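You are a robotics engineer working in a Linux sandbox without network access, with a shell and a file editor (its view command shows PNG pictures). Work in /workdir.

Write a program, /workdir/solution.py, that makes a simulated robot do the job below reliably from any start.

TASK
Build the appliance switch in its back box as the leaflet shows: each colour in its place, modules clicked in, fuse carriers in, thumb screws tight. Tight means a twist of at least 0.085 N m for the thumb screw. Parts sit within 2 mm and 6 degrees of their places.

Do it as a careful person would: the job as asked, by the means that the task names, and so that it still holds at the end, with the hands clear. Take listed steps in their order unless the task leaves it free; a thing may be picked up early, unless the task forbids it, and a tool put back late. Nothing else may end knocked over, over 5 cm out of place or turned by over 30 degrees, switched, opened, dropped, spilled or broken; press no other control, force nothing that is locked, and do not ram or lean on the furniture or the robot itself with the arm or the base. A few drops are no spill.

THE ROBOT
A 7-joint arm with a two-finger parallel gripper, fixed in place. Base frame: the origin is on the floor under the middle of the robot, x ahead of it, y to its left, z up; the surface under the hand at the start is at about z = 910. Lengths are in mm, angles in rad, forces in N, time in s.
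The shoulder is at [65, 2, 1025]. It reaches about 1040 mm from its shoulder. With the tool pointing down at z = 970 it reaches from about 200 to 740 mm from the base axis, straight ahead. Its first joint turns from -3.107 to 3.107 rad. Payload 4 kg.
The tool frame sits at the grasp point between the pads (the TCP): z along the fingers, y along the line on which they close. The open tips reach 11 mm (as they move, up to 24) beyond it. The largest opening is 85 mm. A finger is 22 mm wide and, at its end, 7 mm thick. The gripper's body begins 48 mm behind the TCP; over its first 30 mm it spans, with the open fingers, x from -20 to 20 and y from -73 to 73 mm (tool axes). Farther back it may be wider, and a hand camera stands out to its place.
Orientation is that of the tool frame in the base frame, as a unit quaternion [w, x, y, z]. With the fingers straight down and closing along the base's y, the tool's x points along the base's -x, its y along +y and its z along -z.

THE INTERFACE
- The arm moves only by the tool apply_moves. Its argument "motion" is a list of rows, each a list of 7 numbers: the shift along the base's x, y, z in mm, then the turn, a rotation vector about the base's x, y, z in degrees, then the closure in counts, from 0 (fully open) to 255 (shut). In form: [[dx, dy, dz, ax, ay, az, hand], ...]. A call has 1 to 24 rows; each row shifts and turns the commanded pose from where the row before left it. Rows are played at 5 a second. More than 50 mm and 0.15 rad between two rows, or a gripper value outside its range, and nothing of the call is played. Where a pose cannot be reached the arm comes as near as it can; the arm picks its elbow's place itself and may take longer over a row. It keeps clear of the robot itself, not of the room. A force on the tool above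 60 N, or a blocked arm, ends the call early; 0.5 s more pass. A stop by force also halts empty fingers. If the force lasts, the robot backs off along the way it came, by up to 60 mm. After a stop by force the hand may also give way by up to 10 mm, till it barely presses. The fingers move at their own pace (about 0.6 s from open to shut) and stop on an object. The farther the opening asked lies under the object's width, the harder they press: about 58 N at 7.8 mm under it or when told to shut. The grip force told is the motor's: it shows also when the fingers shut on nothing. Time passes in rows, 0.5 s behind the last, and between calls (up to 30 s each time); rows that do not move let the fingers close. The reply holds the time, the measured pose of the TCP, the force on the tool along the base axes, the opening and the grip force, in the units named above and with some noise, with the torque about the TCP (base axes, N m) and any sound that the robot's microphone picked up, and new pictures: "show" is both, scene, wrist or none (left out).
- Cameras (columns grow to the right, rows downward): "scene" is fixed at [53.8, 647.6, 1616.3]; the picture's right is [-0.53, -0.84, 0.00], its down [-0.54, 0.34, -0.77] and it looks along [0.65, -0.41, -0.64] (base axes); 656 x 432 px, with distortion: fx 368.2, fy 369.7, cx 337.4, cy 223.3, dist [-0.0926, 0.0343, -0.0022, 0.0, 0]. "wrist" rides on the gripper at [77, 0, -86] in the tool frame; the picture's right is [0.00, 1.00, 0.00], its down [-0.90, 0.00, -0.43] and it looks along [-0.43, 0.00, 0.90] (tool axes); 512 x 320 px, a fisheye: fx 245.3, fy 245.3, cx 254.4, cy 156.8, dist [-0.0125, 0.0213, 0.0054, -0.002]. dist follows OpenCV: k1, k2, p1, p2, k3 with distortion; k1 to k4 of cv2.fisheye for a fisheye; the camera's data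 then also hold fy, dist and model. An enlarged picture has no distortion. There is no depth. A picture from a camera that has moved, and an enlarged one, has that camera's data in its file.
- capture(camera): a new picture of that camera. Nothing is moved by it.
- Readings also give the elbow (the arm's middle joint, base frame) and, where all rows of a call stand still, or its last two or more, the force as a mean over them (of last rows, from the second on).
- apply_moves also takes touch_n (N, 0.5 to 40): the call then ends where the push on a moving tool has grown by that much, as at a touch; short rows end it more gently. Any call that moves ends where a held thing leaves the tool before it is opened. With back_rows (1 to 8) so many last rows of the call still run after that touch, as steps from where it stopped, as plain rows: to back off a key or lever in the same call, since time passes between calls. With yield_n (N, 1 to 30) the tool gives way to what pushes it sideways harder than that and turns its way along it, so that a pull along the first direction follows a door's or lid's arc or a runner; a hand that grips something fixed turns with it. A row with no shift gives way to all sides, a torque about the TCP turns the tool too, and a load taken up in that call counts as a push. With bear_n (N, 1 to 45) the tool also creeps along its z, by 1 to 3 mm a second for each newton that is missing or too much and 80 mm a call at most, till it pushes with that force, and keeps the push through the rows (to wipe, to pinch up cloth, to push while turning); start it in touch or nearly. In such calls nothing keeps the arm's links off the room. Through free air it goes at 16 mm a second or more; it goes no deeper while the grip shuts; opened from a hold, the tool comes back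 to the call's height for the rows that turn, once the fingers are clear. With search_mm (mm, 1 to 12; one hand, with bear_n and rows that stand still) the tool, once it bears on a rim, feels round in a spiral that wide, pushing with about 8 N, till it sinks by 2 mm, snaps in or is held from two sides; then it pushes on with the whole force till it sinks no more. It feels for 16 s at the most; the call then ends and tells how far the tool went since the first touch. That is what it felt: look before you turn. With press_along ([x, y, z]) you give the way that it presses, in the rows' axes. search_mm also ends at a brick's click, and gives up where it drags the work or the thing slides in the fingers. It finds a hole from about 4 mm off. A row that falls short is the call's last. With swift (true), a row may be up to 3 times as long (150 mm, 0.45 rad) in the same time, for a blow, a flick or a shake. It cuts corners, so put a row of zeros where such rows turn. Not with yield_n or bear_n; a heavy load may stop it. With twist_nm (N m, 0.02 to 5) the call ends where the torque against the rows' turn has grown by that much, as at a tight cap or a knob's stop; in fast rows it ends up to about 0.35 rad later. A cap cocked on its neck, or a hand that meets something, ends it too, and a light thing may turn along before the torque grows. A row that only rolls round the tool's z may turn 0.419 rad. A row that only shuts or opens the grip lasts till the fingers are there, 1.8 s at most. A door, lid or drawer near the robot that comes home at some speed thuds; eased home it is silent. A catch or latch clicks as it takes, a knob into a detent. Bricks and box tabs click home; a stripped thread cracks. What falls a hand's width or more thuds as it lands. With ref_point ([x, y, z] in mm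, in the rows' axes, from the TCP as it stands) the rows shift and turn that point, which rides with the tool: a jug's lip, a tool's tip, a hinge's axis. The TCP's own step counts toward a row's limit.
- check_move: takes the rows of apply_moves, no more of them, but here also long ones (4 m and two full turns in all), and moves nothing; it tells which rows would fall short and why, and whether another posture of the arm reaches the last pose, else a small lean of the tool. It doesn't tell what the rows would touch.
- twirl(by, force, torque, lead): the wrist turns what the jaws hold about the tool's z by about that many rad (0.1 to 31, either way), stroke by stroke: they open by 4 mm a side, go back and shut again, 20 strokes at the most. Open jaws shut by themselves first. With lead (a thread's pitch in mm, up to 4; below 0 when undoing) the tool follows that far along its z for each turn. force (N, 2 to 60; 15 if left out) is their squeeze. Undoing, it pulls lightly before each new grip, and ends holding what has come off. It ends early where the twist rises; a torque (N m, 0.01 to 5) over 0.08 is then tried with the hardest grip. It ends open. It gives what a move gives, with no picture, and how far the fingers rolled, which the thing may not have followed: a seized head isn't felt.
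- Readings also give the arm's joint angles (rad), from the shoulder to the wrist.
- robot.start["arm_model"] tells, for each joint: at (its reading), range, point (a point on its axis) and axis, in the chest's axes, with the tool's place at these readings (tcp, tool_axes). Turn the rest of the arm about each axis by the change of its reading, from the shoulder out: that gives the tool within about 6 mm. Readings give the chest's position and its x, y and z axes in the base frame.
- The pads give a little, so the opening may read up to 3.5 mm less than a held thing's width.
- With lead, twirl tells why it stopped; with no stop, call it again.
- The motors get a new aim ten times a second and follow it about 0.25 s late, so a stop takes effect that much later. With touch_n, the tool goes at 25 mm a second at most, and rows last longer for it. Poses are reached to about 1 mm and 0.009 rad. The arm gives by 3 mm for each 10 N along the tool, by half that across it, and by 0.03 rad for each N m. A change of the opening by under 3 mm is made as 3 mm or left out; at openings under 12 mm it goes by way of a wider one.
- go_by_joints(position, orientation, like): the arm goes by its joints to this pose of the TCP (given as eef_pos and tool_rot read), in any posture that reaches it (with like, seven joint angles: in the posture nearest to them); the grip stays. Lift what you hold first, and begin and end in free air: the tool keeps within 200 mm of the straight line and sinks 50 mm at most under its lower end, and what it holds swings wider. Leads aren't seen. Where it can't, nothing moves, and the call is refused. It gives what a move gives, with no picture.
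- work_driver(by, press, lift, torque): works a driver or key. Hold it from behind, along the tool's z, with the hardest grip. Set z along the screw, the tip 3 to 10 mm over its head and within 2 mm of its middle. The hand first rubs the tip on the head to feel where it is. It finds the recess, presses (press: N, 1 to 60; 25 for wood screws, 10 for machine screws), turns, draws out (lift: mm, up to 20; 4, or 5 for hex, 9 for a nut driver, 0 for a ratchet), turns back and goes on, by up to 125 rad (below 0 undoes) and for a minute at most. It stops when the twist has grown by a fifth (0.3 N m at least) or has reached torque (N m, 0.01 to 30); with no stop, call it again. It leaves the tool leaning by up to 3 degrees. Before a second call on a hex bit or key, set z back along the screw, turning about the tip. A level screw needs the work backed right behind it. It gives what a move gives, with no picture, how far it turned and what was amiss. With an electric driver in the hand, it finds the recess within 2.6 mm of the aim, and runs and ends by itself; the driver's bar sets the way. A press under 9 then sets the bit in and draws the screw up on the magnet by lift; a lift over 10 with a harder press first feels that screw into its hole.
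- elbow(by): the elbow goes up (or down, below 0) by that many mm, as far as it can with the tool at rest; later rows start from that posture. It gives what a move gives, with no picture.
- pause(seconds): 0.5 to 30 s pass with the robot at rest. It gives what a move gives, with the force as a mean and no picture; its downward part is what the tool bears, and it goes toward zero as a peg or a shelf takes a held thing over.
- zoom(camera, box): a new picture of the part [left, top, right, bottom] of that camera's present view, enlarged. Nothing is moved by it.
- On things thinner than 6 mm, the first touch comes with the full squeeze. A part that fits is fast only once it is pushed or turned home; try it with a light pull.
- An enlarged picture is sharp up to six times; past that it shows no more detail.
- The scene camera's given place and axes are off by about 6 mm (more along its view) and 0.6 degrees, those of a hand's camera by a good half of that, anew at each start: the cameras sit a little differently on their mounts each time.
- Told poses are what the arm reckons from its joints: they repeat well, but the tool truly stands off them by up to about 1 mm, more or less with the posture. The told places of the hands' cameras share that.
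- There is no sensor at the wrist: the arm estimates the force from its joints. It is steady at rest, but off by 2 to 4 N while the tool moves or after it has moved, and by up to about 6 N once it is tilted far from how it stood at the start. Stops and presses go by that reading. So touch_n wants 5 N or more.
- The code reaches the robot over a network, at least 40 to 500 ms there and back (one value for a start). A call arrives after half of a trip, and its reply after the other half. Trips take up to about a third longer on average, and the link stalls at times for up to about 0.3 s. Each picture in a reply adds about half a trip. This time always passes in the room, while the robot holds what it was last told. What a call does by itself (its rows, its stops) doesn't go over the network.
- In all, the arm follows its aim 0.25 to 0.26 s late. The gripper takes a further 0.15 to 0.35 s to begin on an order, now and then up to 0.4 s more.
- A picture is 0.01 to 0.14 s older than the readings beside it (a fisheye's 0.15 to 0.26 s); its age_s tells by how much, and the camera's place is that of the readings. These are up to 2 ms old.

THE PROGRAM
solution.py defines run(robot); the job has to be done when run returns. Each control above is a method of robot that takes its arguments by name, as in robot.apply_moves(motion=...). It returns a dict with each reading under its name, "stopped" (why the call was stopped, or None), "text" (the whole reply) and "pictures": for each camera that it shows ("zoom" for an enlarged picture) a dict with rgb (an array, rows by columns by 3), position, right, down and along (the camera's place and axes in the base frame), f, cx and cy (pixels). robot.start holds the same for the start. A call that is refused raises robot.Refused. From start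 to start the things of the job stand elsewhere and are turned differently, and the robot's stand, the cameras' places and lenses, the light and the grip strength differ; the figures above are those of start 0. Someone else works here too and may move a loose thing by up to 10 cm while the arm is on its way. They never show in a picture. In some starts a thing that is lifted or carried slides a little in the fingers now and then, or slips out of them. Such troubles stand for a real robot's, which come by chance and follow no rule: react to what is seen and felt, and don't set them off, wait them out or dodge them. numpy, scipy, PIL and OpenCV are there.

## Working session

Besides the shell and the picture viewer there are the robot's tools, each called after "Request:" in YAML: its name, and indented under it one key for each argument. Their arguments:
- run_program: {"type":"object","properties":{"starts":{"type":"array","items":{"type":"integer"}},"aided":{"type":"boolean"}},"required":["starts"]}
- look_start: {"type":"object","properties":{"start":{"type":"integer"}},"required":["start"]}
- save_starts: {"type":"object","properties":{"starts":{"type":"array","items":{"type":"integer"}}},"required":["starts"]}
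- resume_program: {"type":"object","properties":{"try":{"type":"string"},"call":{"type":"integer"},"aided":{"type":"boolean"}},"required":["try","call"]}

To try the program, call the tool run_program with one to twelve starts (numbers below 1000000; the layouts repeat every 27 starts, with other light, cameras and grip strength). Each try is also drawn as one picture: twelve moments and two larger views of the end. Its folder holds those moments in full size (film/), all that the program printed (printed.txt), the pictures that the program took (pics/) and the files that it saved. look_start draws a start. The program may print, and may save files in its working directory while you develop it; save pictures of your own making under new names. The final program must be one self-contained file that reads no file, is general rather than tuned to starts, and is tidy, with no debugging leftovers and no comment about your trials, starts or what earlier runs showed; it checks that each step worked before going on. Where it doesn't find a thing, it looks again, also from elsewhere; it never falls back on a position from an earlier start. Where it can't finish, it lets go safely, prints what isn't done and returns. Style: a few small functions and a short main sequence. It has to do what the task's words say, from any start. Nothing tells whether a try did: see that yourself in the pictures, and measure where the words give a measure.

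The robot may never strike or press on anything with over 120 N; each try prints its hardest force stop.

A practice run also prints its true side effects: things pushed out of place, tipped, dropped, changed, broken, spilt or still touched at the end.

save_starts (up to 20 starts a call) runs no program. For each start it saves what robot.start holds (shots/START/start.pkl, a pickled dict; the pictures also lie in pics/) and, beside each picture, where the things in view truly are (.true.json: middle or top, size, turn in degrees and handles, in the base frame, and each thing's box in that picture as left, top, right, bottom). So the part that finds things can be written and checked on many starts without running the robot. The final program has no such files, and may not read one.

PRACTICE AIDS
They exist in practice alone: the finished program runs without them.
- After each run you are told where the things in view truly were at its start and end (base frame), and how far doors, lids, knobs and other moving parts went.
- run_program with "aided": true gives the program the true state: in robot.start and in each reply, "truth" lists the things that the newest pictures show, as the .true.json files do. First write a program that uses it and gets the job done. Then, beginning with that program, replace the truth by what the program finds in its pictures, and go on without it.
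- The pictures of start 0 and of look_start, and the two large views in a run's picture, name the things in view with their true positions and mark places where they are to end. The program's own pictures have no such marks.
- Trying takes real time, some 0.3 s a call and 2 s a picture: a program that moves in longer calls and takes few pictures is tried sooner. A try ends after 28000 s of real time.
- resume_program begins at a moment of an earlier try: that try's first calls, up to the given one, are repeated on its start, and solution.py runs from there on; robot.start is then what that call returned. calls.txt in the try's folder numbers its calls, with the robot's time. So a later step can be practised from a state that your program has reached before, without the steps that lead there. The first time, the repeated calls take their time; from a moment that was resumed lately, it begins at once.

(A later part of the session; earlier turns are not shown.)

```bash
cd /workdir && cat src/f_room.py src/g_sight.py
```

```text
# ---------------------------------------------------------------- the room

TOP_HEIGHT = 910
TOP = cuboid((-2000, 2000), (-2000, 2000), (-200, -2))
ROOM = np.array([cuboid((-2000, 2000), (445, 900), (0, 900)), cuboid((-2000, 310), (128, 900), (498, 900)),
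                 cuboid((-2000, 310), (95, 900), (525, 900))])
FIXTURES = np.array([cuboid((-96, 96), (-90, 90), (0, 18)), cuboid((232, 339), (-102, 31), (0, 22)),
                     cuboid((233, 317), (75, 106), (0, 22)), cuboid((-700, -428), (-3, 246), (0, 84)),
                     cuboid((-472, -438), (-112, -78), (0, 15)), cuboid((-700, -490), (-118, -65), (0, 100))])
LEAFLET_LEAN = turn(X, -29.5)
HOVER = 60  # how far back from a grasp the hand looks at it


def ways(start, goal, bench):
    """Ways between two tool poses, as rows: straight, over the things, along the front, and roundabout."""
    def over(T, height, forward=0):
        return shift(max(0, bench[2, 3] + height - T[2, 3]) * Z - forward * bench[:3, 1]) @ T

    ends, random = (start, goal), np.random.default_rng(0)
    detours = [(height, []) for height in (0, 70, 85, 100, 115, 130, 145, 160)]
    detours += [(low, [over(T, high, max(0, (inv(bench) @ T)[1, 3] - 20)) for T in ends])
                for high, low in product((110, 140, 180), (110, 70, 0))]
    detours += [(random.uniform(60, 130), [shift(bench[:3, 0] * random.uniform(-80, 80)) @ over(
        T, random.uniform(100, 200), random.uniform(0, 150)) for T in ends]) for _ in range(25)]
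    detours += [(height, [home(T[:3, 3]) for T in ends]) for height in (0, 110)]
    for height, vias in detours:
        corners = [start, over(start, height), *vias, over(goal, height), goal]
        legs = [glide(a, b) for a, b in zip(corners, corners[1:]) if max(apart(a, b)) > 0.01] or [[goal]]
        yield [T for leg in legs for T in leg + leg[-1:]]


class Cell:
    """The arm and what is known of the things around it. A held part's pose is kept in the tool frame."""

    def __init__(self, robot):
        self.arm, self.parts, self.held, self.grasp, self.bench = Arm(robot), [], None, None, SAME
        self.random = np.random.default_rng(0)
        self.at_first, self.before = {}, None  # the first survey, and the overview after the last step that was done
        self.leaflet = shift(0, 205, 0) @ LEAFLET_LEAN @ cuboid((-400, 400), (0, 60), (0, 320))
        globals()['CELL'] = self  # dev

    @property
    def loose(self):
        return [part for part in self.parts if not part.seated]

    def things(self, *without):
        """The cuboids of all that stands on the work top."""
        return np.vstack([[self.bench @ self.leaflet], self.bench @ FIXTURES,
                          *(part.cuboids for part in self.parts if part not in without)])

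    def obstacles(self, *without):
        return np.vstack([[self.bench @ TOP], self.bench @ ROOM, self.things(*without)])

    def load(self):
        """The cuboids of the fingers and of what they hold, in the tool frame."""
        openings = sorted((round(self.arm.opening), round(self.arm.asked)))
        return np.vstack([fingers(*openings), self.held.cuboids if self.held else NOTHING])

    def route(self, goal):
        """Rows from the tool to the goal: the simplest way with ample room, else the roomiest; or None."""
        def room(T):  # a part is carried low, so that it would not fall far
            return min(gap(body(T, NOTHING), obstacles), gap(T @ load, obstacles) * (1.6 if self.held else 1))

        start, load, obstacles = self.arm.aim, self.load(), self.obstacles()
        ends, best = [(T, room(T)) for T in (start, goal)], (0.7, None)
        slack = min(0, *leeway(np.array([start, goal]))) - 0.04
        for rows in ways(start, goal, self.bench):
            if leeway(np.array(rows)).min() < slack:
                continue
            lack = 0
            for T in rows + [between(a, b, 0.5) for a, b in zip([start] + rows, rows)]:
                need = min(25, *(there + 0.2 * norm((T - end)[:3, 3]) for end, there in ends))
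                lack = max(lack, (need - 1 - room(T)) / max(need, 2))
                if lack >= best[0]:
                    break
            else:
                best = lack, rows + [goal]
                if lack < 0.3:
                    break
        return best[1]

    def travel(self, goal):
        rows = self.route(goal)
        if not rows:
            raise Trouble("there is no free way")
        self.arm.move(rows)

    def rise(self):
        """Lifts the tool clear of the things on the work top, as far as the cabinet above allows."""
        rows = line(self.arm.aim, raised(self.arm.aim, max(0, self.bench[2, 3] + 140 - self.arm.aim[2, 3])), 15)
        self.arm.play([T for T in rows if gap(body(T, NOTHING), self.bench @ ROOM) > 8] or [self.arm.aim])

    def look(self, point, distance, radius, lean=(30, 0, 0)):
        """A view of the point. The tool leans outward, leans sideways and is spun about as given."""
        load, obstacles, options = self.load(), self.obstacles(), []
        radial = turn(Z, heading(point - SHOULDER))
        for *angles, share in product(range(0, 61, 15), range(-30, 31, 15), range(-120, 121, 30), (1, 0.8)):
            R = radial @ turn(Y, -angles[0]) @ turn(X, 180 + angles[1]) @ turn(Z, angles[2]) @ self.arm.camera
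            T = pose(R[:3, :3], point - distance * share * R[:3, 2]) @ inv(self.arm.camera)
            options.append((norm(np.subtract(angles, lean) / (15, 15, 30)) + 8 * (1 - share), T))
        for _, T in sorted(options, key=lambda option: option[0]):
            if leeway(T) > 0.1 and gap(body(T, load), obstacles) > 20 and self.route(T):
                self.travel(T)
                return self.arm.view(point, radius)
        raise Trouble("there is no place to look from")
# ---------------------------------------------------------------- finding things

def label_match(view, T, word):
    """How well a rocker at this pose shows the word, read along its y."""
    face = view.sample(view.rgb, carry(T, np.mgrid[-5:5:40j, -11:11:88j, 17.5:18].T[0].swapaxes(0, 1)))
    ink = norm(face - np.median(face, (0, 1)), axis=2)
    text = cv2.putText(np.zeros((60, 260), np.float32), word, (5, 45), cv2.FONT_HERSHEY_SIMPLEX, 1.5, 1, 6)
    crops = []
    for image in (ink, text):
        x, y, width, height = cv2.boundingRect(np.uint8(image >= image.max() / 2))
        crops.append(cv2.resize(image[y:y + height, x:x + width], (48, 10), interpolation=cv2.INTER_AREA).ravel())
    return np.corrcoef(crops)[0, 1]


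def identify_module(view, part, covers):
    """Sets a module's kind by the colour of its rocker, and turns its pose so that the label reads right."""
    eye = carry(inv(part.T), view.eye)
    points = np.stack(np.meshgrid(np.linspace(-7, 7, 8), np.linspace(-11, 11, 8), (15, 16, 17)), -1).reshape(1, -1, 3)
    seen = (SWITCH.cast(eye, points[0] - eye)[0] == ANY) & view.sees(carry(part.T, points[0]), covers)
    if seen.sum() > 10:
        shares = view.sample(view.paints, carry(part.T, points))[0, seen].mean(0)
        paint = max(SWITCHES, key=lambda paint: shares[paint])
        coloured = shares[paint] > (0.08 if seen.sum() > 60 else 0.15)
        part.kind = SWITCHES[paint] if coloured else FUSES if seen.sum() > 60 else part.kind
        part.share = round(float(shares[paint]), 2), int(seen.sum())  # dev
        if coloured and seen.all() and unit(eye)[2] > 0.7 and norm(eye) < 240:
            matches = [label_match(view, part.T @ turn(Z, angle), LABELS[paint]) for angle in (0, 180)]
            part.share += tuple(np.round(matches, 2).tolist())  # dev
            if matches[1] > max(matches[0] + 0.15, 0.4):
                part.T = part.T @ turn(Z, 180)


def identify_carrier(view, part, covers):
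    """Turns a fuse carrier's pose so that its brass contacts are where they show. Tells whether they do."""
    side = np.sign(carry(inv(part.T), view.eye)[0])
    spots = np.array([[(6 * side, y, z) for y in (-9, -8, -7, 7, 8, 9) for z in (1.5, 2.5, 3.5)]])
    poses = [part.T @ shift(12 * Z) @ turn(X, angle) @ shift(-12 * Z) for angle in range(0, 360, 90)]
    points = np.vstack([carry(T, spots) for T in poses])
    red, green, blue = cv2.split(view.sample(view.rgb, points))
    brass = ((green - blue) / (red - blue + 0.01)).mean(1)
    brass = brass - np.roll(brass, 2)
    part.share = [round(float(b), 2) for b in brass[:2]], round(float(abs(unit(view.eye - part.middle) @ part.T[:3, 0])), 2)  # dev
    facing = abs(unit(view.eye - part.middle) @ part.T[:3, 0]) > 0.35 and view.sees(points, covers).all()
    clear = facing and np.diff(np.sort(brass))[-1] > 0.07
    if clear:
        part.T = poses[brass.argmax()]
    return clear


def identify(view, part, covers):
    if part.kind.host is FRAME:
        identify_module(view, part, covers)
    if part.kind is CARRIERS:
        part.sure = part.sure or identify_carrier(view, part, covers)
    else:
        part.sure = part.sure or part.kind is not MODULES and (part.kind.host is FRAME or norm(view.eye - part.middle) < 240)


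def rests_at(cell, kind, point):
    """The poses in which a part may lie under a point: on the work top, a screw on a frame, the plate on its stand."""
    stand, step = (cell.bench @ PLATE_STAND)[:3, 3], 6 if kind.shape.radius > 50 else 15
    point = np.r_[point[:2], stand[2] if kind is PLATES and norm((point - stand)[:2]) < 75 else cell.bench[2, 3]]
    framed = kind is SCREWS and any(p.kind is FRAMES and gap(p.cuboids, shift(point)[None]) < 12 for p in cell.loose)
    return [laid(kind.shape, pose(cell.bench[:3, :3]) @ turn(Z, angle - 90) @ rest, point)
            for rest, period in kind.rests + (ON_RAIL,) * framed for angle in range(0, period, step)]


def locate(cell, view, part, covers, known=True):
    """Moves a part to where the picture shows it, trying all its rests if need be. Tells whether it is there."""
    shape, T, support, match = part.kind.shape, part.T, 0, 0
    sigma = 1.5, 1.5, 0.3, 0.5, 0.5, 2 if shape.radius > 50 else 5
    if known:
        T, match = search(view, shape, [T], 6, covers)[0]
        T, support = likeliest(refine([view], shape, start, sigma, covers) for start in (part.T, T))
    if support < 0.7:
        other, other_match = search(view, shape, rests_at(cell, part.kind, part.middle), 0.8 * shape.radius, covers)[0]
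        if other_match > max(match, 0.25):
            other, other_support = refine([view], shape, other, sigma, covers)
            if other_support > support + 0.05:
                T, support, match, part.sure = other, other_support, other_match, False
    part.match, part.support = match, support  # dev
    if support < (0.55 if match < 0.25 else 0.35 if part.kind is not SCREWS else 0.42 if known else 0.48):
        return False
    part.T = T
    identify(view, part, covers)
    return True


SIGNS = ((PLATES, (LIGHT,), 60, 0.6), (CARRIERS, (ORANGE,), 5, 0.45), (MODULES, (DARK, LIGHT, *SWITCHES), 12, 0.8),
         (FRAMES, (DARK,), 18, 0.3), (SCREWS, (METAL,), 5, 0.45))


def on_top(cell, points):
    """Which points are over the part of the work top where things may lie."""
    return (abs(carry(inv(cell.bench), points)[..., :2] - (-25, 110)) < (415, 245)).all(-1)


def in_sight(view, part, covers):
    return view.sees(carry(part.T, part.kind.shape.corners), covers).mean() > 0.8


def covers_for(cell, part):
    """What may hide a part. A screw shows on a grid frame and through its windows, and hides little itself."""
    clear = [other for other in cell.loose if other.kind is (FRAMES if part.kind is SCREWS else SCREWS)]
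    return grown(np.delete(cell.things(part, *clear), [2] * (part.kind is PLATES), 0), -0.3)


def discover(cell, view, kind, paints, size, least):
    """Adds the parts of a kind that show in the picture, where its paints are not those of a known thing."""
    shape, level = kind.shape, cell.bench[2, 3]
    grid = view.ground(view.onto(view.eye + view.T[:3, 2], level), 130, 2)[0]
    free = view.sees(grid) & on_top(cell, grid)
    signs, untried = view.paints[..., paints].max(2), np.ones(free.shape)
    for _ in range(12):
        part = Part(kind, SAME)
        covers = covers_for(cell, part)
        heat = view.sample(signs * (1 - view.mask(grown(covers, 3))), grid)[..., 0] * free
        heat = (blur(heat, size / 3) - (kind is SCREWS) * blur(view.sample(signs, grid)[..., 0], 8) / 2) * untried
        if heat.max() < least:
            break
        seed = grid[np.unravel_index(heat.argmax(), heat.shape)]
        untried *= norm(grid - seed, axis=2) > shape.radius
        part.T = shift(view.onto(seed, level + 8) - shape.middle)
        with suppress(Trouble):
            if locate(cell, view, part, covers, False) and in_sight(view, part, NOTHING):
                cell.parts.append(part)
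                log('  new', show(cell, part))  # dev


def alike(kind, other):
    return kind is other or kind.host is other.host is FRAME


def needed(kind):
    return sum(alike(kind, other) for other, _ in STEPS)


def observe(cell, view, target=None):
    """Brings what is known of the loose parts up to date with the picture."""
    for kind, *sign in SIGNS:
        for part in cell.loose:
            if kind is SCREWS and part.kind is FRAMES:
                view.fade(part.cuboids)
        for part in cell.loose:
            if alike(part.kind, kind) and (part is target or not part.fallen and in_sight(view, part, covers_for(cell, part))):
                with suppress(Trouble):
                    if not locate(cell, view, part, covers_for(cell, part)):
                        cell.parts.remove(part)
                    log('  seen' if part in cell.parts else '  gone', show(cell, part))  # dev
        if sum(part.seated and alike(part.kind, kind) for part in cell.parts) < needed(kind):
            discover(cell, view, kind, *sign)
    for part in cell.loose:
        if part.kind is SCREWS and gap(part.cuboids, covers_for(cell, part)[1:]) < -5:  # it can't be inside another thing
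            cell.parts.remove(part)
            log('  inside', show(cell, part))  # dev


def missing(cell):
    """The signs of the shapes of which fewer usable parts are known than the job needs."""
    usable = [part.kind for part in cell.parts if part.seated or part.faults < 3]
    return [sign for sign in SIGNS if sum(alike(kind, sign[0]) for kind in usable) < needed(sign[0])]


def check_doubts(cell):
    """Looks closely, from several sides, at the parts that are not yet sure."""
    for lean in ((30, 0, 0), (15, 30, 0), (15, -30, 0), (60, 0, 0)):
        for part in cell.loose:
            if part in cell.parts and not part.sure and not part.fallen:
                with suppress(Trouble):
                    observe(cell, cell.look(part.middle, 190, part.kind.shape.radius + 40, lean), part)


def survey(cell, spin=0, thorough=False):
    """Looks over the work top, nearest places first, until no part is missing. Gives the views by their places."""
    places, views = [(x, y, 10) for x in (-350, -185, -20, 145, 310) for y in (-30, 175)] + [(270, 290, 10)], {}
    place, cell.arm.asked = carry(inv(cell.bench), cell.arm.T[:3, 3]), 85
    while places and (thorough or missing(cell)):
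        place = places.pop(norm(np.subtract(places, place), axis=1).argmin())
        with suppress(Trouble):
            views[place] = cell.look(carry(cell.bench, place), 330, 190, (45, 0, spin))
            observe(cell, copy(views[place]))
        if not thorough and not missing(cell):
            check_doubts(cell)
    check_doubts(cell)
    return views


def overview(cell):
    """The view of the whole box, always from the same place."""
    cell.arm.asked = 85
    return cell.look(carry(cell.bench, 50 * Z), 270, 140, (0, 0, 0))


# ---------------------------------------------------------------- finding what has fallen onto other things

def strongest(cell, view, sign, news):
    """How strongly the paints of a kind show in the new pixels of a picture, and the point where they do."""
    heat = blur(news * paint_maps(view.rgb)[..., sign[1]].max(2), min(sign[2], 12) / 1.5 * view.f / 300)
    pixel = np.unravel_index(heat.argmax(), heat.shape)[::-1]
    points = view.eye + np.arange(100, 700)[:, None] * unit(view.T[:3, :3] @ np.r_[pixel - view.centre, view.f])
    return heat.max(), points[hidden(cell.obstacles(), view.eye, points).argmax()]


def unrest(shape, T, obstacles):
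    """How far a pose is from resting on something: it may float, or stick in it."""
    return max(0, abs(gap(T @ shape.cuboids, obstacles, 10) + 0.75) - 2.25)


def lying_poses(cell, view, kind, seed):
    """Poses at any tilt that the picture suggests over the seed, at depths where they rest, and the seats nearby."""
    shape, random, obstacles = kind.shape, cell.random, cell.obstacles()
    for lift, angle in product((6, 22, 38), range(0, 360, 45)):
        poses = [shift(seed + lift * unit(view.eye - seed))
                 @ turn(random.normal(size=3), max(0, random.uniform(-400, 1200)) / min(shape.radius, 36))
                 @ turn(Z, angle + random.uniform(0, 45)) @ rest @ shift(-shape.middle)
                 for rest, _ in kind.rests * (120 // len(kind.rests))]
        T = search(view, shape, poses, shape.radius, NOTHING)[0][0]
        poses = [shift(depth * unit(carry(T, shape.middle) - view.eye)) @ T for depth in range(-20, 21, 4)]
        yield from (T for T in poses if unrest(shape, T, obstacles) < shape.radius / 30)
    seats = [raised(cell.bench @ seat, z) for other, seat in STEPS if alike(other, kind) for z in (0, 8)]
    yield from (T for T in seats if norm(T[:3, 3] - seed) < shape.radius + 25 and gap(T @ shape.cuboids, obstacles) > -4)


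def shaken(cell, kind, T):
    """A pose some way off from this one. One window of a slab is like the next."""
    middle, slip = kind.shape.middle, 28 * cell.random.integers(-1, 2) * (kind in (FRAMES, PLATES))
    stray = cell.random.normal(size=6) * np.repeat([6, 600 / kind.shape.radius], 3) * cell.random.uniform(0, 1)
    return T @ shift(middle + slip * X) @ twist(stray) @ shift(-middle)


def fit_freely(cell, views, shape, poses, size):
    """The poses fitted to the views with all their freedom, the likeliest first."""
    covers, obstacles, fits = grown(cell.things(), -1), cell.obstacles(), []
    for T in poses:
        with suppress(Trouble):
            T, support = refine(views, shape, T, [size] * 3 + [150 / shape.radius] * 3, covers)
            fits.append((T, support - 0.04 * unrest(shape, T, obstacles)))
    return sorted(fits, key=lambda fit: -fit[1])


def rummage(cell, view, sign, news):
    """Looks for a part that lies anyhow, on or against other things, where a picture shows something new."""
    kind, shape, (heat, seed) = sign[0], sign[0].shape, strongest(cell, view, sign, news)
    log('rummage', kind.name, heat, carry(inv(cell.bench), seed))  # dev
    if heat < 0.25:
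        return
    views = [view] + [cell.look(seed + 20 * Z, 210, shape.radius + 45, (15, side, 0)) for side in (30, -30)]
    view = copy(view)
    view.paints = view.paints * np.float32(0.4 + 0.6 * news[..., None])
    fits = fit_freely(cell, views, shape, lying_poses(cell, view, kind, seed), 2)
    log('rummaged first', len(fits), [round(float(fit[1]), 2) for fit in fits[:3]])  # dev
    for _ in range(2):
        fits += fit_freely(cell, views, shape, [shaken(cell, kind, T) for T, _ in fits[:4] * 4], 3)
        fits.sort(key=lambda fit: -fit[1])
        log('rummaged next', [round(float(fit[1]), 2) for fit in fits[:1]])  # dev
    T, support = best(fit_freely(cell, views, shape, [T for T, _ in fits[:4]], 1.2))
    log('rummaged', [round(float(fit[1]), 2) for fit in fits[:3]], support)  # dev
    if support > (0.55 if kind is SCREWS else 0.48):
        cell.parts.append(Part(kind, T, fallen=True))
        for side_view in views[1:]:
            identify(side_view, cell.parts[-1], covers_for(cell, cell.parts[-1]))
        log('  fallen', show(cell, cell.parts[-1]))  # dev


def square(cell, middle, half):
    return carry(cell.bench, np.add(middle, [(x, y, 0) for x in (-half, half) for y in (-half, half)]))


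def search_box(cell):
    """Looks for missing parts where the box and its board look different than after the last step."""
    board = cell.bench @ FIXTURES[:1] @ shift(Z) @ np.diag([1.05, 1.05, 2, 1])
    for sign in SIGNS * 2:
        if sign in missing(cell):
            view = overview(cell)
            known = view.mask(grown(np.vstack([NOTHING, *(part.cuboids for part in cell.loose)]), 3))
            rummage(cell, view, sign, view.changes(cell.before, square(cell, 55 * Z, 90)) * view.mask(board) * (1 - known))


def search_clutter(cell, views, sign):
    """Looks for a missing part among the other things, first where a survey looks different than the first one."""
    top, options = cell.bench[None] @ cuboid((-430, 385), (-130, 350), (0, 1)), []
    known = grown(np.vstack([part.cuboids for part in cell.parts]), 2)
    for place, view in views.items():
        changes = view.changes(cell.at_first[place], square(cell, place, 100)) if place in cell.at_first else 0
        options.append((view, (0.3 + 0.7 * changes) * view.mask(top) * (1 - view.mask(known))))
    for _ in range(3):
        if sign in missing(cell):
            view, news = max(options, key=lambda option: strongest(cell, option[0], sign, option[1])[0])
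            tried = shift(strongest(cell, view, sign, news)[1])[None] @ np.diag([20, 20, 20, 1])
            rummage(cell, view, sign, news)
            options = [(view, news * (1 - view.mask(tried))) for view, news in options]


# ---------------------------------------------------------------- finding the bench

def calibrate(cell):
    """Finds how the camera sits on the hand and where the box stands, from views all round it."""
    views, fits, corners = [], [], np.array([[x, y, 45] for x in (-65, 65) for y in (-65, 65)])
    for lean in ((30, 0, 0), (0, 0, 120), (0, 0, 0), (0, 0, -120), (45, 0, -60)):
        views.append(cell.look(carry(cell.bench, 45 * Z), 210, 110, lean))
        starts = [(fits[0][0] if fits else cell.bench) @ shift(x, y, 0) for x, y in product((-9, 0, 9), repeat=2)]
        fits.append(best(refine(views[-1:], BOX, T, (4, 4, 4, 0.3, 0.3, 1.2)) for T in starts))
    sigma = np.array([3, 3, 6, 0.4, 0.4, 0.4, 20, 20, 1, 0.01, 0.01, 5])

    def apparent(view, x):
        return view.T @ inv(twist(x[:6])) @ inv(view.T) @ cell.bench @ twist(x[6:])

    def misses(x):
        pixels = [view.project(carry(apparent(view, x), corners)) - view.project(carry(T, corners))
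                  for view, (T, _) in zip(views, fits)]
        return np.r_[x / sigma, 2 * np.ravel(pixels)]

    for _ in range(2):
        x = least_squares(misses, 0 * sigma, loss="soft_l1").x
        log('mount', x, abs(misses(x)[12:]).reshape(len(views), -1).max(1) / 2, np.array([f[1] for f in fits]))  # dev
        fits = [refine([view], BOX, apparent(view, x), (1, 1, 1, 0.2, 0.2, 0.3)) for view in views]
    if np.median([support for _, support in fits]) < 0.5:
        raise Trouble("that is not the back box")
    cell.arm.camera, cell.bench = cell.arm.camera @ twist(x[:6]), cell.bench @ twist(x[6:])


def place_leaflet(cell):
    """Narrows the room that is kept free for the leaflet to where it stands."""
    poses = [cell.bench @ shift(x, 238, 0) @ turn(Z, angle) @ LEAFLET_LEAN for x in range(-260, 141, 50) for angle in range(-9, 10, 3)]
    for x in (0, -120, 100):
        with suppress(Trouble):
            view = cell.look(carry(cell.bench, (x, 230, 20)), 420, 1000, (45, 0, 0))
            T, support = refine([view], LEAFLET, search(view, LEAFLET_FOOT, poses, 30, NOTHING, 4)[0][0], (4, 4, 0.2, 0.5, 0.5, 1.5))
            log('leaflet', untwist(inv(cell.bench) @ T @ inv(LEAFLET_LEAN)), support)  # dev
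            if support > 0.6:
                cell.leaflet = inv(cell.bench) @ T @ cuboid((-222, 222), (-6, 40), (0, 312))
                return


def find_bench(cell):
    """Looks ahead and to the sides until it finds the box and the face plate on its stand."""
    arm = cell.arm
    arm.unwind()
    for pan in (0, -40, 40, -20, 20, -65, 65):
        with suppress(Trouble):
            ahead = SHOULDER * (1, 1, 0) + carry(turn(Z, pan), 430 * X) + TOP_HEIGHT * Z
            arm.move(glide(arm.aim, home(ahead)) + [home(ahead)] * 2)
            arm.straighten()
            view = arm.view(carry(arm.T @ arm.camera, 400 * Z), 1000)
            cell.bench = search(view, BENCH, [laid(BENCH, turn(Z, pan + angle), ahead) for angle in range(-135, -44, 3)], 330, NOTHING, 3)[0][0]
            support = refine([view], BOX, cell.bench, (6, 6, 3, 0.3, 0.3, 1.5))[1]
            log('lookout', pan, untwist(cell.bench), support)  # dev
            if support > 0.4:
                cell.parts = [Part(BOXES, cell.bench, True)]
                calibrate(cell)
                cell.parts = [Part(BOXES, cell.bench, True), Part(PLATES, cell.bench @ PLATE_STAND, sure=True)]
                return
    raise Trouble("the back box was not found")
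```

```bash
cd /workdir && cat src/h_plan.py src/i_work.py
```

```text
# ---------------------------------------------------------------- planning

def resting_places(cell, part, near, *rests):
    """Poses for the part, in its steady rests and these, at a few roomy places in easy reach, well back from the edge."""
    things, shape, places = cell.things(part), part.kind.shape, []
    points = carry(cell.bench, [(x, y, 0) for x in range(-380, 341, 20) for y in range(-40, 201, 20)])
    merits = np.array([gap(shift(point)[None] @ cuboid((-1, 1), (-1, 1), (0, 40)), things, min(shape.radius + 35, 70))
                       - max(abs(norm((point - SHOULDER)[:2]) - 450), 70) / 4 - norm(point - near) / 40
                       - max(0, 50 - carry(inv(cell.bench), point)[1]) / 3
                       for point in points])
    rests += tuple(rest for rest, _ in part.kind.rests[:part.kind.steady])
    turns = [turn(Z, angle) @ rest for rest in rests for angle in range(0, 360, 30)]
    while len(places) < 5 * len(turns) and merits.max() > -40:
        spot = points[merits.argmax()]
        merits[norm(points - spot, axis=1) < 55] = -np.inf
        places += [T for T in (laid(shape, R, spot) for R in turns) if gap(T @ shape.cuboids, things) > 12]
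    return places


def rides(screw, frame):
    """Whether the one is a screw that lies across the other, a grid frame."""
    return screw.kind is SCREWS and frame.kind is FRAMES and gap(raised(screw.cuboids, -7), frame.cuboids) < -1.5


def beneath(cell, part):
    return [frame for frame in cell.loose if rides(part, frame)]


def clearance(cell, part, tool, width):
    """How much room the hand has around the part, just clear of it, and on its way in."""
    tips, obstacles = tool @ fingers(width, width + 5), cell.obstacles(part, *beneath(cell, part))
    if lowest(tips) < cell.bench[2, 3] + 0.3:
        return 0
    return min(gap(tips, obstacles[1:]), *(gap(body(T, NOTHING), obstacles) - 2 for T in (tool, backed(tool, HOVER))))


def way_out(cell, part, tool):
    """Rows that take the gripped part up, sliding it out first where something overhangs it."""
    things, cuboids = cell.things(part, *beneath(cell, part)), grown(part.cuboids, -1.5)
    eaves = [grown(other.cuboids, 6) for other in cell.loose if other.kind is PLATES and other is not part]
    snug = min(0, gap(cuboids, things) - 0.1)
    for obstacles, length, angle in product((np.vstack([things, *eaves]), things), (0, 20, 40, 60), range(0, 360, 45)):
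        aside = length * turn(Z, angle)[:3, 0]
        moves = [shift(2 * Z + aside * k / 4) for k in range(1, 5)] + [shift(z * Z + aside) for z in (8, 14, 20, 30, 45)]
        if all(gap(M @ cuboids, obstacles) > (snug if M[2, 3] < 10 else min(length / 5, 4)) and leeway(M @ tool) > 0
               for M in moves):
            return [M @ tool for M in moves[0 if length else 4:]]
    return line(tool, raised(tool, 45), 8)


def effort(tools):
    """The cost of tool poses by their tilt and their reach."""
    spare = np.minimum.reduce([leeway(T) for T in (tools, backed(tools, HOVER), raised(tools, 45))])
    return np.where((spare > 0.02) & (tools[..., 2, 2] < -0.3), 2 + tools[..., 2, 2] + 3 * (0.25 - spare).clip(0), np.inf)


def skewed(cell, part):
    """Grasps that are a little askew to the part, for where the arm cannot meet it squarely."""
    found = []
    for grasp, angle in product(part.kind.grasps, (-13, 13)):
        tool, tip = part.T @ grasp.T, tip_reach(grasp.width) - 5
        for axis in (tool[2, :3], X):
            T = backed(backed(tool, -tip) @ turn(axis, angle), tip)
            lift = max(0, cell.bench[2, 3] + 0.5 - lowest(T @ fingers(grasp.width + 2, grasp.width + 7)))
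            if lift < 3:
                found.append(Grasp(inv(part.T) @ raised(T, lift), grasp.width + 2, grasp.cost + 2))
    return found


def equal_poses(part):
    """The poses that describe a part equally well: a screw is round, and its grasps take its y to point up."""
    if part.kind is not SCREWS:
        return [part.T]
    level = heading(part.T[2, 1::-1] * (1, -1))
    return [part.T @ turn(Z, level + spin) for spin in range(0, 360 if abs(part.T[2, 2]) > 0.8 else 1, 40)]


def plan(cell, part, seat=None):
    """The first hop of a part toward its seat, or else to a free place some way off; or None."""
    kind = part.kind
    seats = [] if seat is None else [raised(seat @ turn(Z, angle), kind.proud + 1) for angle in range(0, 360, kind.period)]
    for awkward in (False, True):  # the second round allows skewed grasps, and laying it down as it lies
        places = [T for T in resting_places(cell, part, part.middle, *[pose(part.T[:3, :3])] * awkward)
                  if seats or norm((T - part.T)[:3, 3]) > 80]
        for part.T in equal_poses(part):
            hop = first_hop(cell, part, seats, places, kind.finals + kind.grasps + skewed(cell, part) * awkward)
            if hop:
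                return hop


def first_hop(cell, part, seats, places, choices):
    """Finds the cheapest way through a graph whose nodes are poses and grasps. Gives its first grasp,
    the pose to put the part in, and whether that is the last."""
    poses = np.array([part.T, *seats, *places])
    costs = effort(poses[:, None] @ np.array([grasp.T for grasp in choices])) + [grasp.cost for grasp in choices]
    costs[1:len(seats) + 1, len(part.kind.finals):] = np.inf
    if beneath(cell, part):  # the frame is in the way of all but the shank
        costs[0, [grasp.width > 6 for grasp in choices]] = np.inf
    unchecked, n = np.ones(costs.shape, bool), len(poses)
    while n > 1:
        rows, columns = np.nonzero(np.isfinite(costs))
        graph = csr_matrix((costs[rows, columns], (rows, columns + n)), (n + len(choices),) * 2)
        totals, before = csgraph.dijkstra(graph, False, 0, True)
        path = [1 + totals[1:len(seats) + 1 if seats else n].argmin()]
        if np.isinf(totals[path[0]]):
            break
        while path[0]:
            path.insert(0, before[path[0]])
        edges = [(min(pair), max(pair) - n) for pair in zip(path, path[1:])]
        if not any(unchecked[edge] for edge in edges):
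            log('plan', part.kind.name, [(int(p), int(g), round(float(costs[p, g]), 1)) for p, g in edges], (~unchecked).sum())  # dev
            return choices[path[1] - n], poses[path[2]], len(path) == 3
        for p, g in filter(unchecked.__getitem__, edges):
            room = clearance(cell, part, poses[p] @ choices[g].T, choices[g].width)
            costs[p, g], unchecked[p, g] = costs[p, g] + 5 / room if room > 0.7 else np.inf, False
# ---------------------------------------------------------------- handling

def opening_for(cell, part, tool, width):
    """An opening that clears the part, as widely as the things around allow."""
    return width + np.clip(2 * clearance(cell, part, tool, width), 5, 13)


def approach(cell, part, grasp):
    """Hovers at the grasp and looks. Tells whether the part is still as it was taken to be."""
    arm, before, kind = cell.arm, part.T, part.kind
    arm.asked = grasp.width + 13
    cell.travel(backed(part.T @ grasp.T, HOVER))
    observe(cell, arm.view(part.middle, kind.shape.radius + 35), part)
    if part not in cell.parts or part.kind is not kind:
        raise Trouble(f"the {kind.name} is not where it was")
    moved, turned = apart(before, part.T)
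    return moved < 6 and turned < 12 and clearance(cell, part, part.T @ grasp.T, grasp.width) > 0.3


def take(cell, part, grasp):
    """Grips the part from the hover pose, and lifts it."""
    arm, tool = cell.arm, part.T @ grasp.T
    rows = way_out(cell, part, tool)
    arm.asked = opening_for(cell, part, tool, grasp.width)
    arm.slide(backed(tool, HOVER - 20), 10)
    left = arm.feel(tool, 7)
    log('take', part.kind.name, grasp.width, 'left', left, untwist(inv(tool) @ arm.T))  # dev
    if left < (9 if part.kind is SCREWS else 3):
        arm.grip(grasp.width - 9)
    if abs(arm.opening - grasp.width) > 3.5 or arm.asked > grasp.width:
        retreat(arm, grasp.width + 9)
        if part.fallen:
            nudge(cell, part)
        raise Trouble(f"the {part.kind.name} could not be gripped")
    part.T = shift((inv(arm.T) @ tool)[:3, 3] * (1, 0, 1)) @ inv(grasp.T)
    cell.held, cell.grasp = part, grasp
    cell.parts.remove(part)
    arm.move(rows)
    check_grip(cell)


def check_grip(cell):
    if cell.held and cell.arm.opening < max(cell.grasp.width - 4.5, 1.5):
        name, cell.held = cell.held.kind.name, None
        raise Trouble(f"the {name} slipped out of the fingers")


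def retreat(arm, opening):
    arm.grip(opening)
    arm.slide(backed(arm.aim, HOVER))


def release(cell, T):
    """Lets go of the held part, which comes to lie at T, and backs off."""
    part, cell.held = cell.held, None
    part.T, part.fallen = T, False
    cell.parts.append(part)
    retreat(cell.arm, opening_for(cell, part, cell.arm.T, cell.grasp.width))


def put_down(cell, T):
    arm, tool = cell.arm, T @ inv(cell.held.T)
    cell.travel(raised(tool, 30))
    left = arm.feel(raised(tool, -4))
    if left > 8:
        left = arm.feel(raised(tool, -4), 9)
    log('put down', cell.held.kind.name, left - 4, untwist(inv(cell.bench) @ T))  # dev
    check_grip(cell)
    release(cell, T)


def lay_down(cell):
    places = np.array(resting_places(cell, cell.held, cell.arm.T[:3, 3]))
    tools = places @ inv(cell.held.T)
    for k in effort(tools).argsort():
        if clearance(cell, cell.held, tools[k], cell.grasp.width) > 2 and np.isfinite(effort(tools[k])):
            return put_down(cell, places[k])
    raise Trouble("there is no place to lay it down")


def line_up(cell, seat):
    """Holds the part over its seat, and fits it and its host to one picture. Gives the seat as it shows there."""
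    arm, part, shape = cell.arm, cell.held, cell.held.kind.shape
    host = min((p for p in cell.parts if p.seated and p.kind.shape is part.kind.host),
               key=lambda p: norm(p.middle - seat[:3, 3]))
    cell.travel(raised(seat, part.kind.entry + 20) @ inv(part.T))
    check_grip(cell)
    held = arm.T @ part.T
    view = arm.view((carry(held, shape.middle) + raised(seat, part.kind.entry)[:3, 3]) / 2, shape.radius + 25)
    T, support = likeliest(
        refine([view], shape, backed(arm.T, -slid) @ part.T, (size, 0.2, size, 0.3, 1.5 * size, 0.3), axes=arm.T)
        for slid, size in ((0, 1), (4, 1.5), (0, 3), (9, 2)))
    log('in hand', carry(inv(arm.T) @ T, shape.middle) - carry(part.T, shape.middle), untwist(inv(arm.T) @ T @ inv(part.T))[3:], support)  # dev
    if support < 0.45:
        raise Trouble(f"the {part.kind.name} has turned in the fingers")
    part.T, covers = inv(arm.T) @ T, np.vstack([cell.things(host)[1 + len(FIXTURES):], T @ shape.cuboids])
    T, support = refine([view], host.kind.shape, host.T, (0.8, 0.8, 0.4, 0.1, 0.1, 0.4), grown(covers, -0.3), cell.bench)
    log('host', untwist(inv(seat) @ T @ inv(host.T) @ seat), support)  # dev
    return T @ inv(host.T) @ seat if support > 0.3 else seat


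def above(cell, tool):
    """How far the tool, with its part still in it, is above this pose."""
    check_grip(cell)
    return cell.arm.T[2, 3] - tool[2, 3]


def find_hole(cell, tool):
    """Lowers the held part toward this tool pose. A screw that misses its hole is tried at spots all round."""
    arm, kind = cell.arm, cell.held.kind
    for aside in [SAME] + [shift(1.6 * turn(Z, angle)[:3, 0]) for angle in range(0, 360, 60) if kind is SCREWS]:
        if aside is not SAME:
            arm.slide(raised(arm.aim, 8))
        arm.slide(raised(aside @ tool, kind.entry + 12))
        arm.feel(raised(aside @ tool, -2))
        log('touch', above(cell, tool), untwist(inv(tool) @ arm.T))  # dev
        if above(cell, tool) > kind.entry + 4:
            raise Trouble(f"something is in the way of the {kind.name}")
        if above(cell, tool) > (1.5 if kind.push else kind.proud + 1):
            arm.bear(min(kind.push, 12) or 6, 5)
            log('bore', above(cell, tool))  # dev
        if above(cell, tool) < kind.entry - 2.5:
            return
    if kind is not SCREWS:
        arm.bear(10, 8, search_mm=4)
        log('searched', above(cell, tool), untwist(inv(tool) @ arm.T))  # dev


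def push_in(cell, tool):
    """Brings the held part down until the tool is at this pose. Tells whether it got there."""
    arm, kind, snapped = cell.arm, cell.held.kind, False
    find_hole(cell, tool)
    if above(cell, tool) < kind.proud + 1 and not kind.push:
        return True
    if kind.push and above(cell, tool) < kind.entry - 2.5:
        snapped = arm.bear(kind.push, 12)
        log('pushed', above(cell, tool), untwist(inv(tool) @ arm.T), snapped)  # dev
    arm.bear(2, 5)
    return above(cell, tool) < (8.5 if kind is SCREWS else kind.proud + 1.6) or snapped  # a screw may rest on the box's lug


def insert(cell, seat):
    """Puts the held part into its seat and lets go."""
    arm, part = cell.arm, cell.held
    for _ in range(3):
        tool = line_up(cell, seat) @ inv(part.T)
        stray = part.kind.push / 45 * unit(seat[:3, 3] - SHOULDER) + tool[:3, 2]  # of an arm that pushes, or is slanted
        if push_in(cell, shift(-stray * (1, 1, 0)) @ tool):
            log('off middle', carry(inv(seat), (arm.T @ part.T)[:3, 3]))  # dev
            part.seated = True
            return release(cell, seat)
        arm.slide(raised(arm.aim, 25), 10)
    raise Trouble(f"the {part.kind.name} does not go in")


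def lose(cell, part, why):
    """Strikes off a part that is not as it should be, so that it is looked for anew."""
    cell.parts.remove(part)
    raise Trouble(f"the {part.kind.name} {why}")


def nudge(cell, part):
    """Sets the shut fingers on a part, and drags it to where it has more room."""
    arm, obstacles, corners = cell.arm, cell.obstacles(part), carry(part.T, part.kind.shape.corners)
    top, turns = corners[corners[:, 2] > corners[:, 2].max() - 3].mean(0), [turn(Z, angle) for angle in range(0, 360, 30)]
    walls = obstacles[obstacles[:, 2, 3] + abs(obstacles[:, 2, :3]).sum(1) > corners[:, 2].min() + 4]

    def gain(move):
        rooms = [gap(shift(move * k / 5) @ part.cuboids, walls) for k in range(1, 6)]
        x, y, _ = carry(inv(cell.bench), top + move)
        return rooms[-1] + 15 * min(*rooms, 1) - norm(move) / 15 - max(0, 50 - y, abs(x) - 280) / 3

    def ease(tool, move):
        return 6 * min(gap(body(shift(k * move) @ tool, fingers(0, 0)), obstacles, 3) for k in (0, 0.5, 1)) - effort(tool)

    tools = [shift(top) @ R @ grasp.T for R in turns for grasp in grasps(0 * Z, Y, 0, -Z, (0, 35))]
    moves = sorted(((gain(length * R[:3, 0]), length * R[:3, 0]) for R in turns for length in (30, 60, 90)), key=lambda m: -m[0])
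    tool, (_, move) = max(product(tools, moves[:8]), key=lambda option: option[1][0] + ease(option[0], option[1][1]))
    log('nudge', show(cell, part), move @ cell.bench[:3, :3], gain(move), ease(tool, move))  # dev
    arm.asked = 0
    cell.travel(backed(tool, 35))
    arm.feel(raised(tool, -6))
    arm.bear(5, 4)
    arm.feel(shift(move) @ arm.aim, 12)
    arm.slide(backed(arm.aim, 35))
    lose(cell, part, "lay where it could not be gripped")


def make_room(cell, part, seat):
    """Moves a loose part away from one that cannot be gripped, where that helps; else nudges the part itself."""
    others = [other for other in cell.loose if other is not part and other.kind is not PLATES
              and gap(part.cuboids, other.cuboids, 90) < 90 and not rides(part, other)]
    cleared = copy(cell)
    cleared.parts = [other for other in cell.parts if other not in others]
    if plan(cleared, part, seat):
        for other in sorted(others, key=lambda other: gap(part.cuboids, other.cuboids, 90)):
            if plan(cell, other):
                return move_part(cell, other)
    nudge(cell, part)


def move_part(cell, part, seat=None):
    """Brings a part into its seat, or else to a free place, with as many new grips as that takes."""
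    for _ in range(9):
        hop = plan(cell, part, seat)
        if not hop:
            make_room(cell, part, seat)
            continue
        grasp, T, last = hop
        if not approach(cell, part, grasp):
            continue
        riders = [p for p in cell.loose if rides(p, part)]
        if riders:
            move_part(cell, riders[0])
            continue
        take(cell, part, grasp)
        if last and seat is not None:
            return insert(cell, raised(T, -part.kind.proud - 1))
        put_down(cell, T)
        if last:
            return
    raise Trouble(f"the {part.kind.name} does not stay as it is put")


# ---------------------------------------------------------------- securing

def from_above(point, width):
    """The upright tool pose with the finger tips at the point and the wrist nearest to the middle of its range."""
    tools = [shift(point) @ turn(Z, angle) @ grasps(0 * Z, Y, width)[0].T for angle in range(0, 360, 15)]
    return min(tools, key=lambda T: abs(joints_for(T)[6]))


def standing(cell, part, view):
    """How far a part that was put in stands above its seat, by a picture."""
    covers = grown(cell.things(part), -0.3)
    T, support = likeliest(refine([view], part.kind.shape, raised(part.T, z), (0.8, 0.8, 2, 1, 1, 0.6), covers) for z in (0, 5, 10, 15))
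    log('stands', part.kind.name, untwist(inv(part.T) @ T), support)  # dev
    if support < 0.45:
        lose(cell, part, "is not in its place")
    return T[2, 3] - part.T[2, 3]


def touch_top(cell, part):
    """Sets the shut fingers on the middle of a part's top. Gives their height when the part is home."""
    tool = from_above(carry(part.T, part.kind.shape.corners[:, 2].max() * Z), 0)
    tool = min((pose(part.T[:3, :3], tool[:3, 3]) @ turn(Z, angle) @ turn(X, 180) for angle in (0, 180)),
               key=lambda T: apart(T, tool)[1])
    cell.arm.asked = 0
    cell.travel(raised(tool, 35))
    cell.arm.feel(raised(tool, -4))
    return tool[2, 3]


def press_home(cell, part):
    """Presses on a part, and feels whether it is home."""
    arm, level = cell.arm, touch_top(cell, part)
    for radius in (2, 3, 0):
        if arm.T[2, 3] > level + 1:
            arm.bear(part.kind.push or 15, 10)
        part.felt = arm.T[2, 3] - level
        log('pressed', part.felt)  # dev
        if part.felt < 1.8 or not radius:
            break
        arm.wiggle(5, radius)
    arm.slide(raised(arm.aim, HOVER))
    if not -3 < part.felt < 1.8:
        lose(cell, part, "is not home")


def grip_head(cell, screw, tool):
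    arm = cell.arm
    arm.asked = 36
    arm.slide(backed(tool, 22))
    if arm.feel(tool, 7) < 2:
        arm.grip(8)
    log('screw gripped', arm.opening, untwist(inv(tool) @ arm.T))  # dev
    if abs(arm.opening - 14) > 3:
        retreat(arm, 36)
        lose(cell, screw, "does not stand in its hole")


def settle(cell, screw, tool):
    """Feels whether a screw has sunk into the box's lug. If not, rights it from two sides and feels for the hole."""
    arm, plate = cell.arm, next(part for part in cell.parts if part.kind is PLATES)
    for radius in (1, 1.5, 2, 2.5, 0):
        level = touch_top(cell, screw) + plate.felt
        screw.felt = arm.T[2, 3] - level
        log('screw felt', screw.felt)  # dev
        arm.slide(raised(arm.aim, 12))
        if screw.felt < SCREWS.proud + 1.8:
            return
        if radius:
            grip_head(cell, screw, tool @ turn(Z, 90))
            arm.grip(36)
            grip_head(cell, screw, tool)
            arm.wiggle(4, radius)
            log('screw wiggled', untwist(inv(tool) @ arm.T))  # dev
            arm.bear(2, 3)
            retreat(arm, 36)
    lose(cell, screw, "does not find its thread")


def tighten(cell, screw):
    """Turns a thumb screw until it is tight at two tries in a row."""
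    arm, tool, stops = cell.arm, from_above(carry(screw.T, 30 * Z), 14), 0
    settle(cell, screw, tool)
    grip_head(cell, screw, tool)
    for _ in range(7):
        stopped = arm.read(arm.robot.twirl(by=12.5, force=15, torque=0.13, lead=0.8))
        stops, arm.asked = stops + 1 if stopped and "twist" in stopped else 0, arm.opening
        log('twirled', stops, untwist(inv(tool) @ arm.T))  # dev
        if stops == 2 or arm.opening < 14:
            break
        if arm.T[2, 3] < tool[2, 3] - 3:
            arm.slide(raised(arm.aim, 3))
    arm.slide(raised(arm.aim, HOVER))
    arm.unwind()
    arm.straighten()
    if stops < 2:
        raise Trouble("the thumb screw does not get tight")


def secure(cell, part):
    """Sees to it that a part that was put in is home, and a screw tight."""
    if part.kind is SCREWS:
        tighten(cell, part)
    view = None if part.kind.proud else overview(cell)
    if not view or standing(cell, part, view) > 1.8:
        press_home(cell, part)
        view = overview(cell)
    cell.before = view
```

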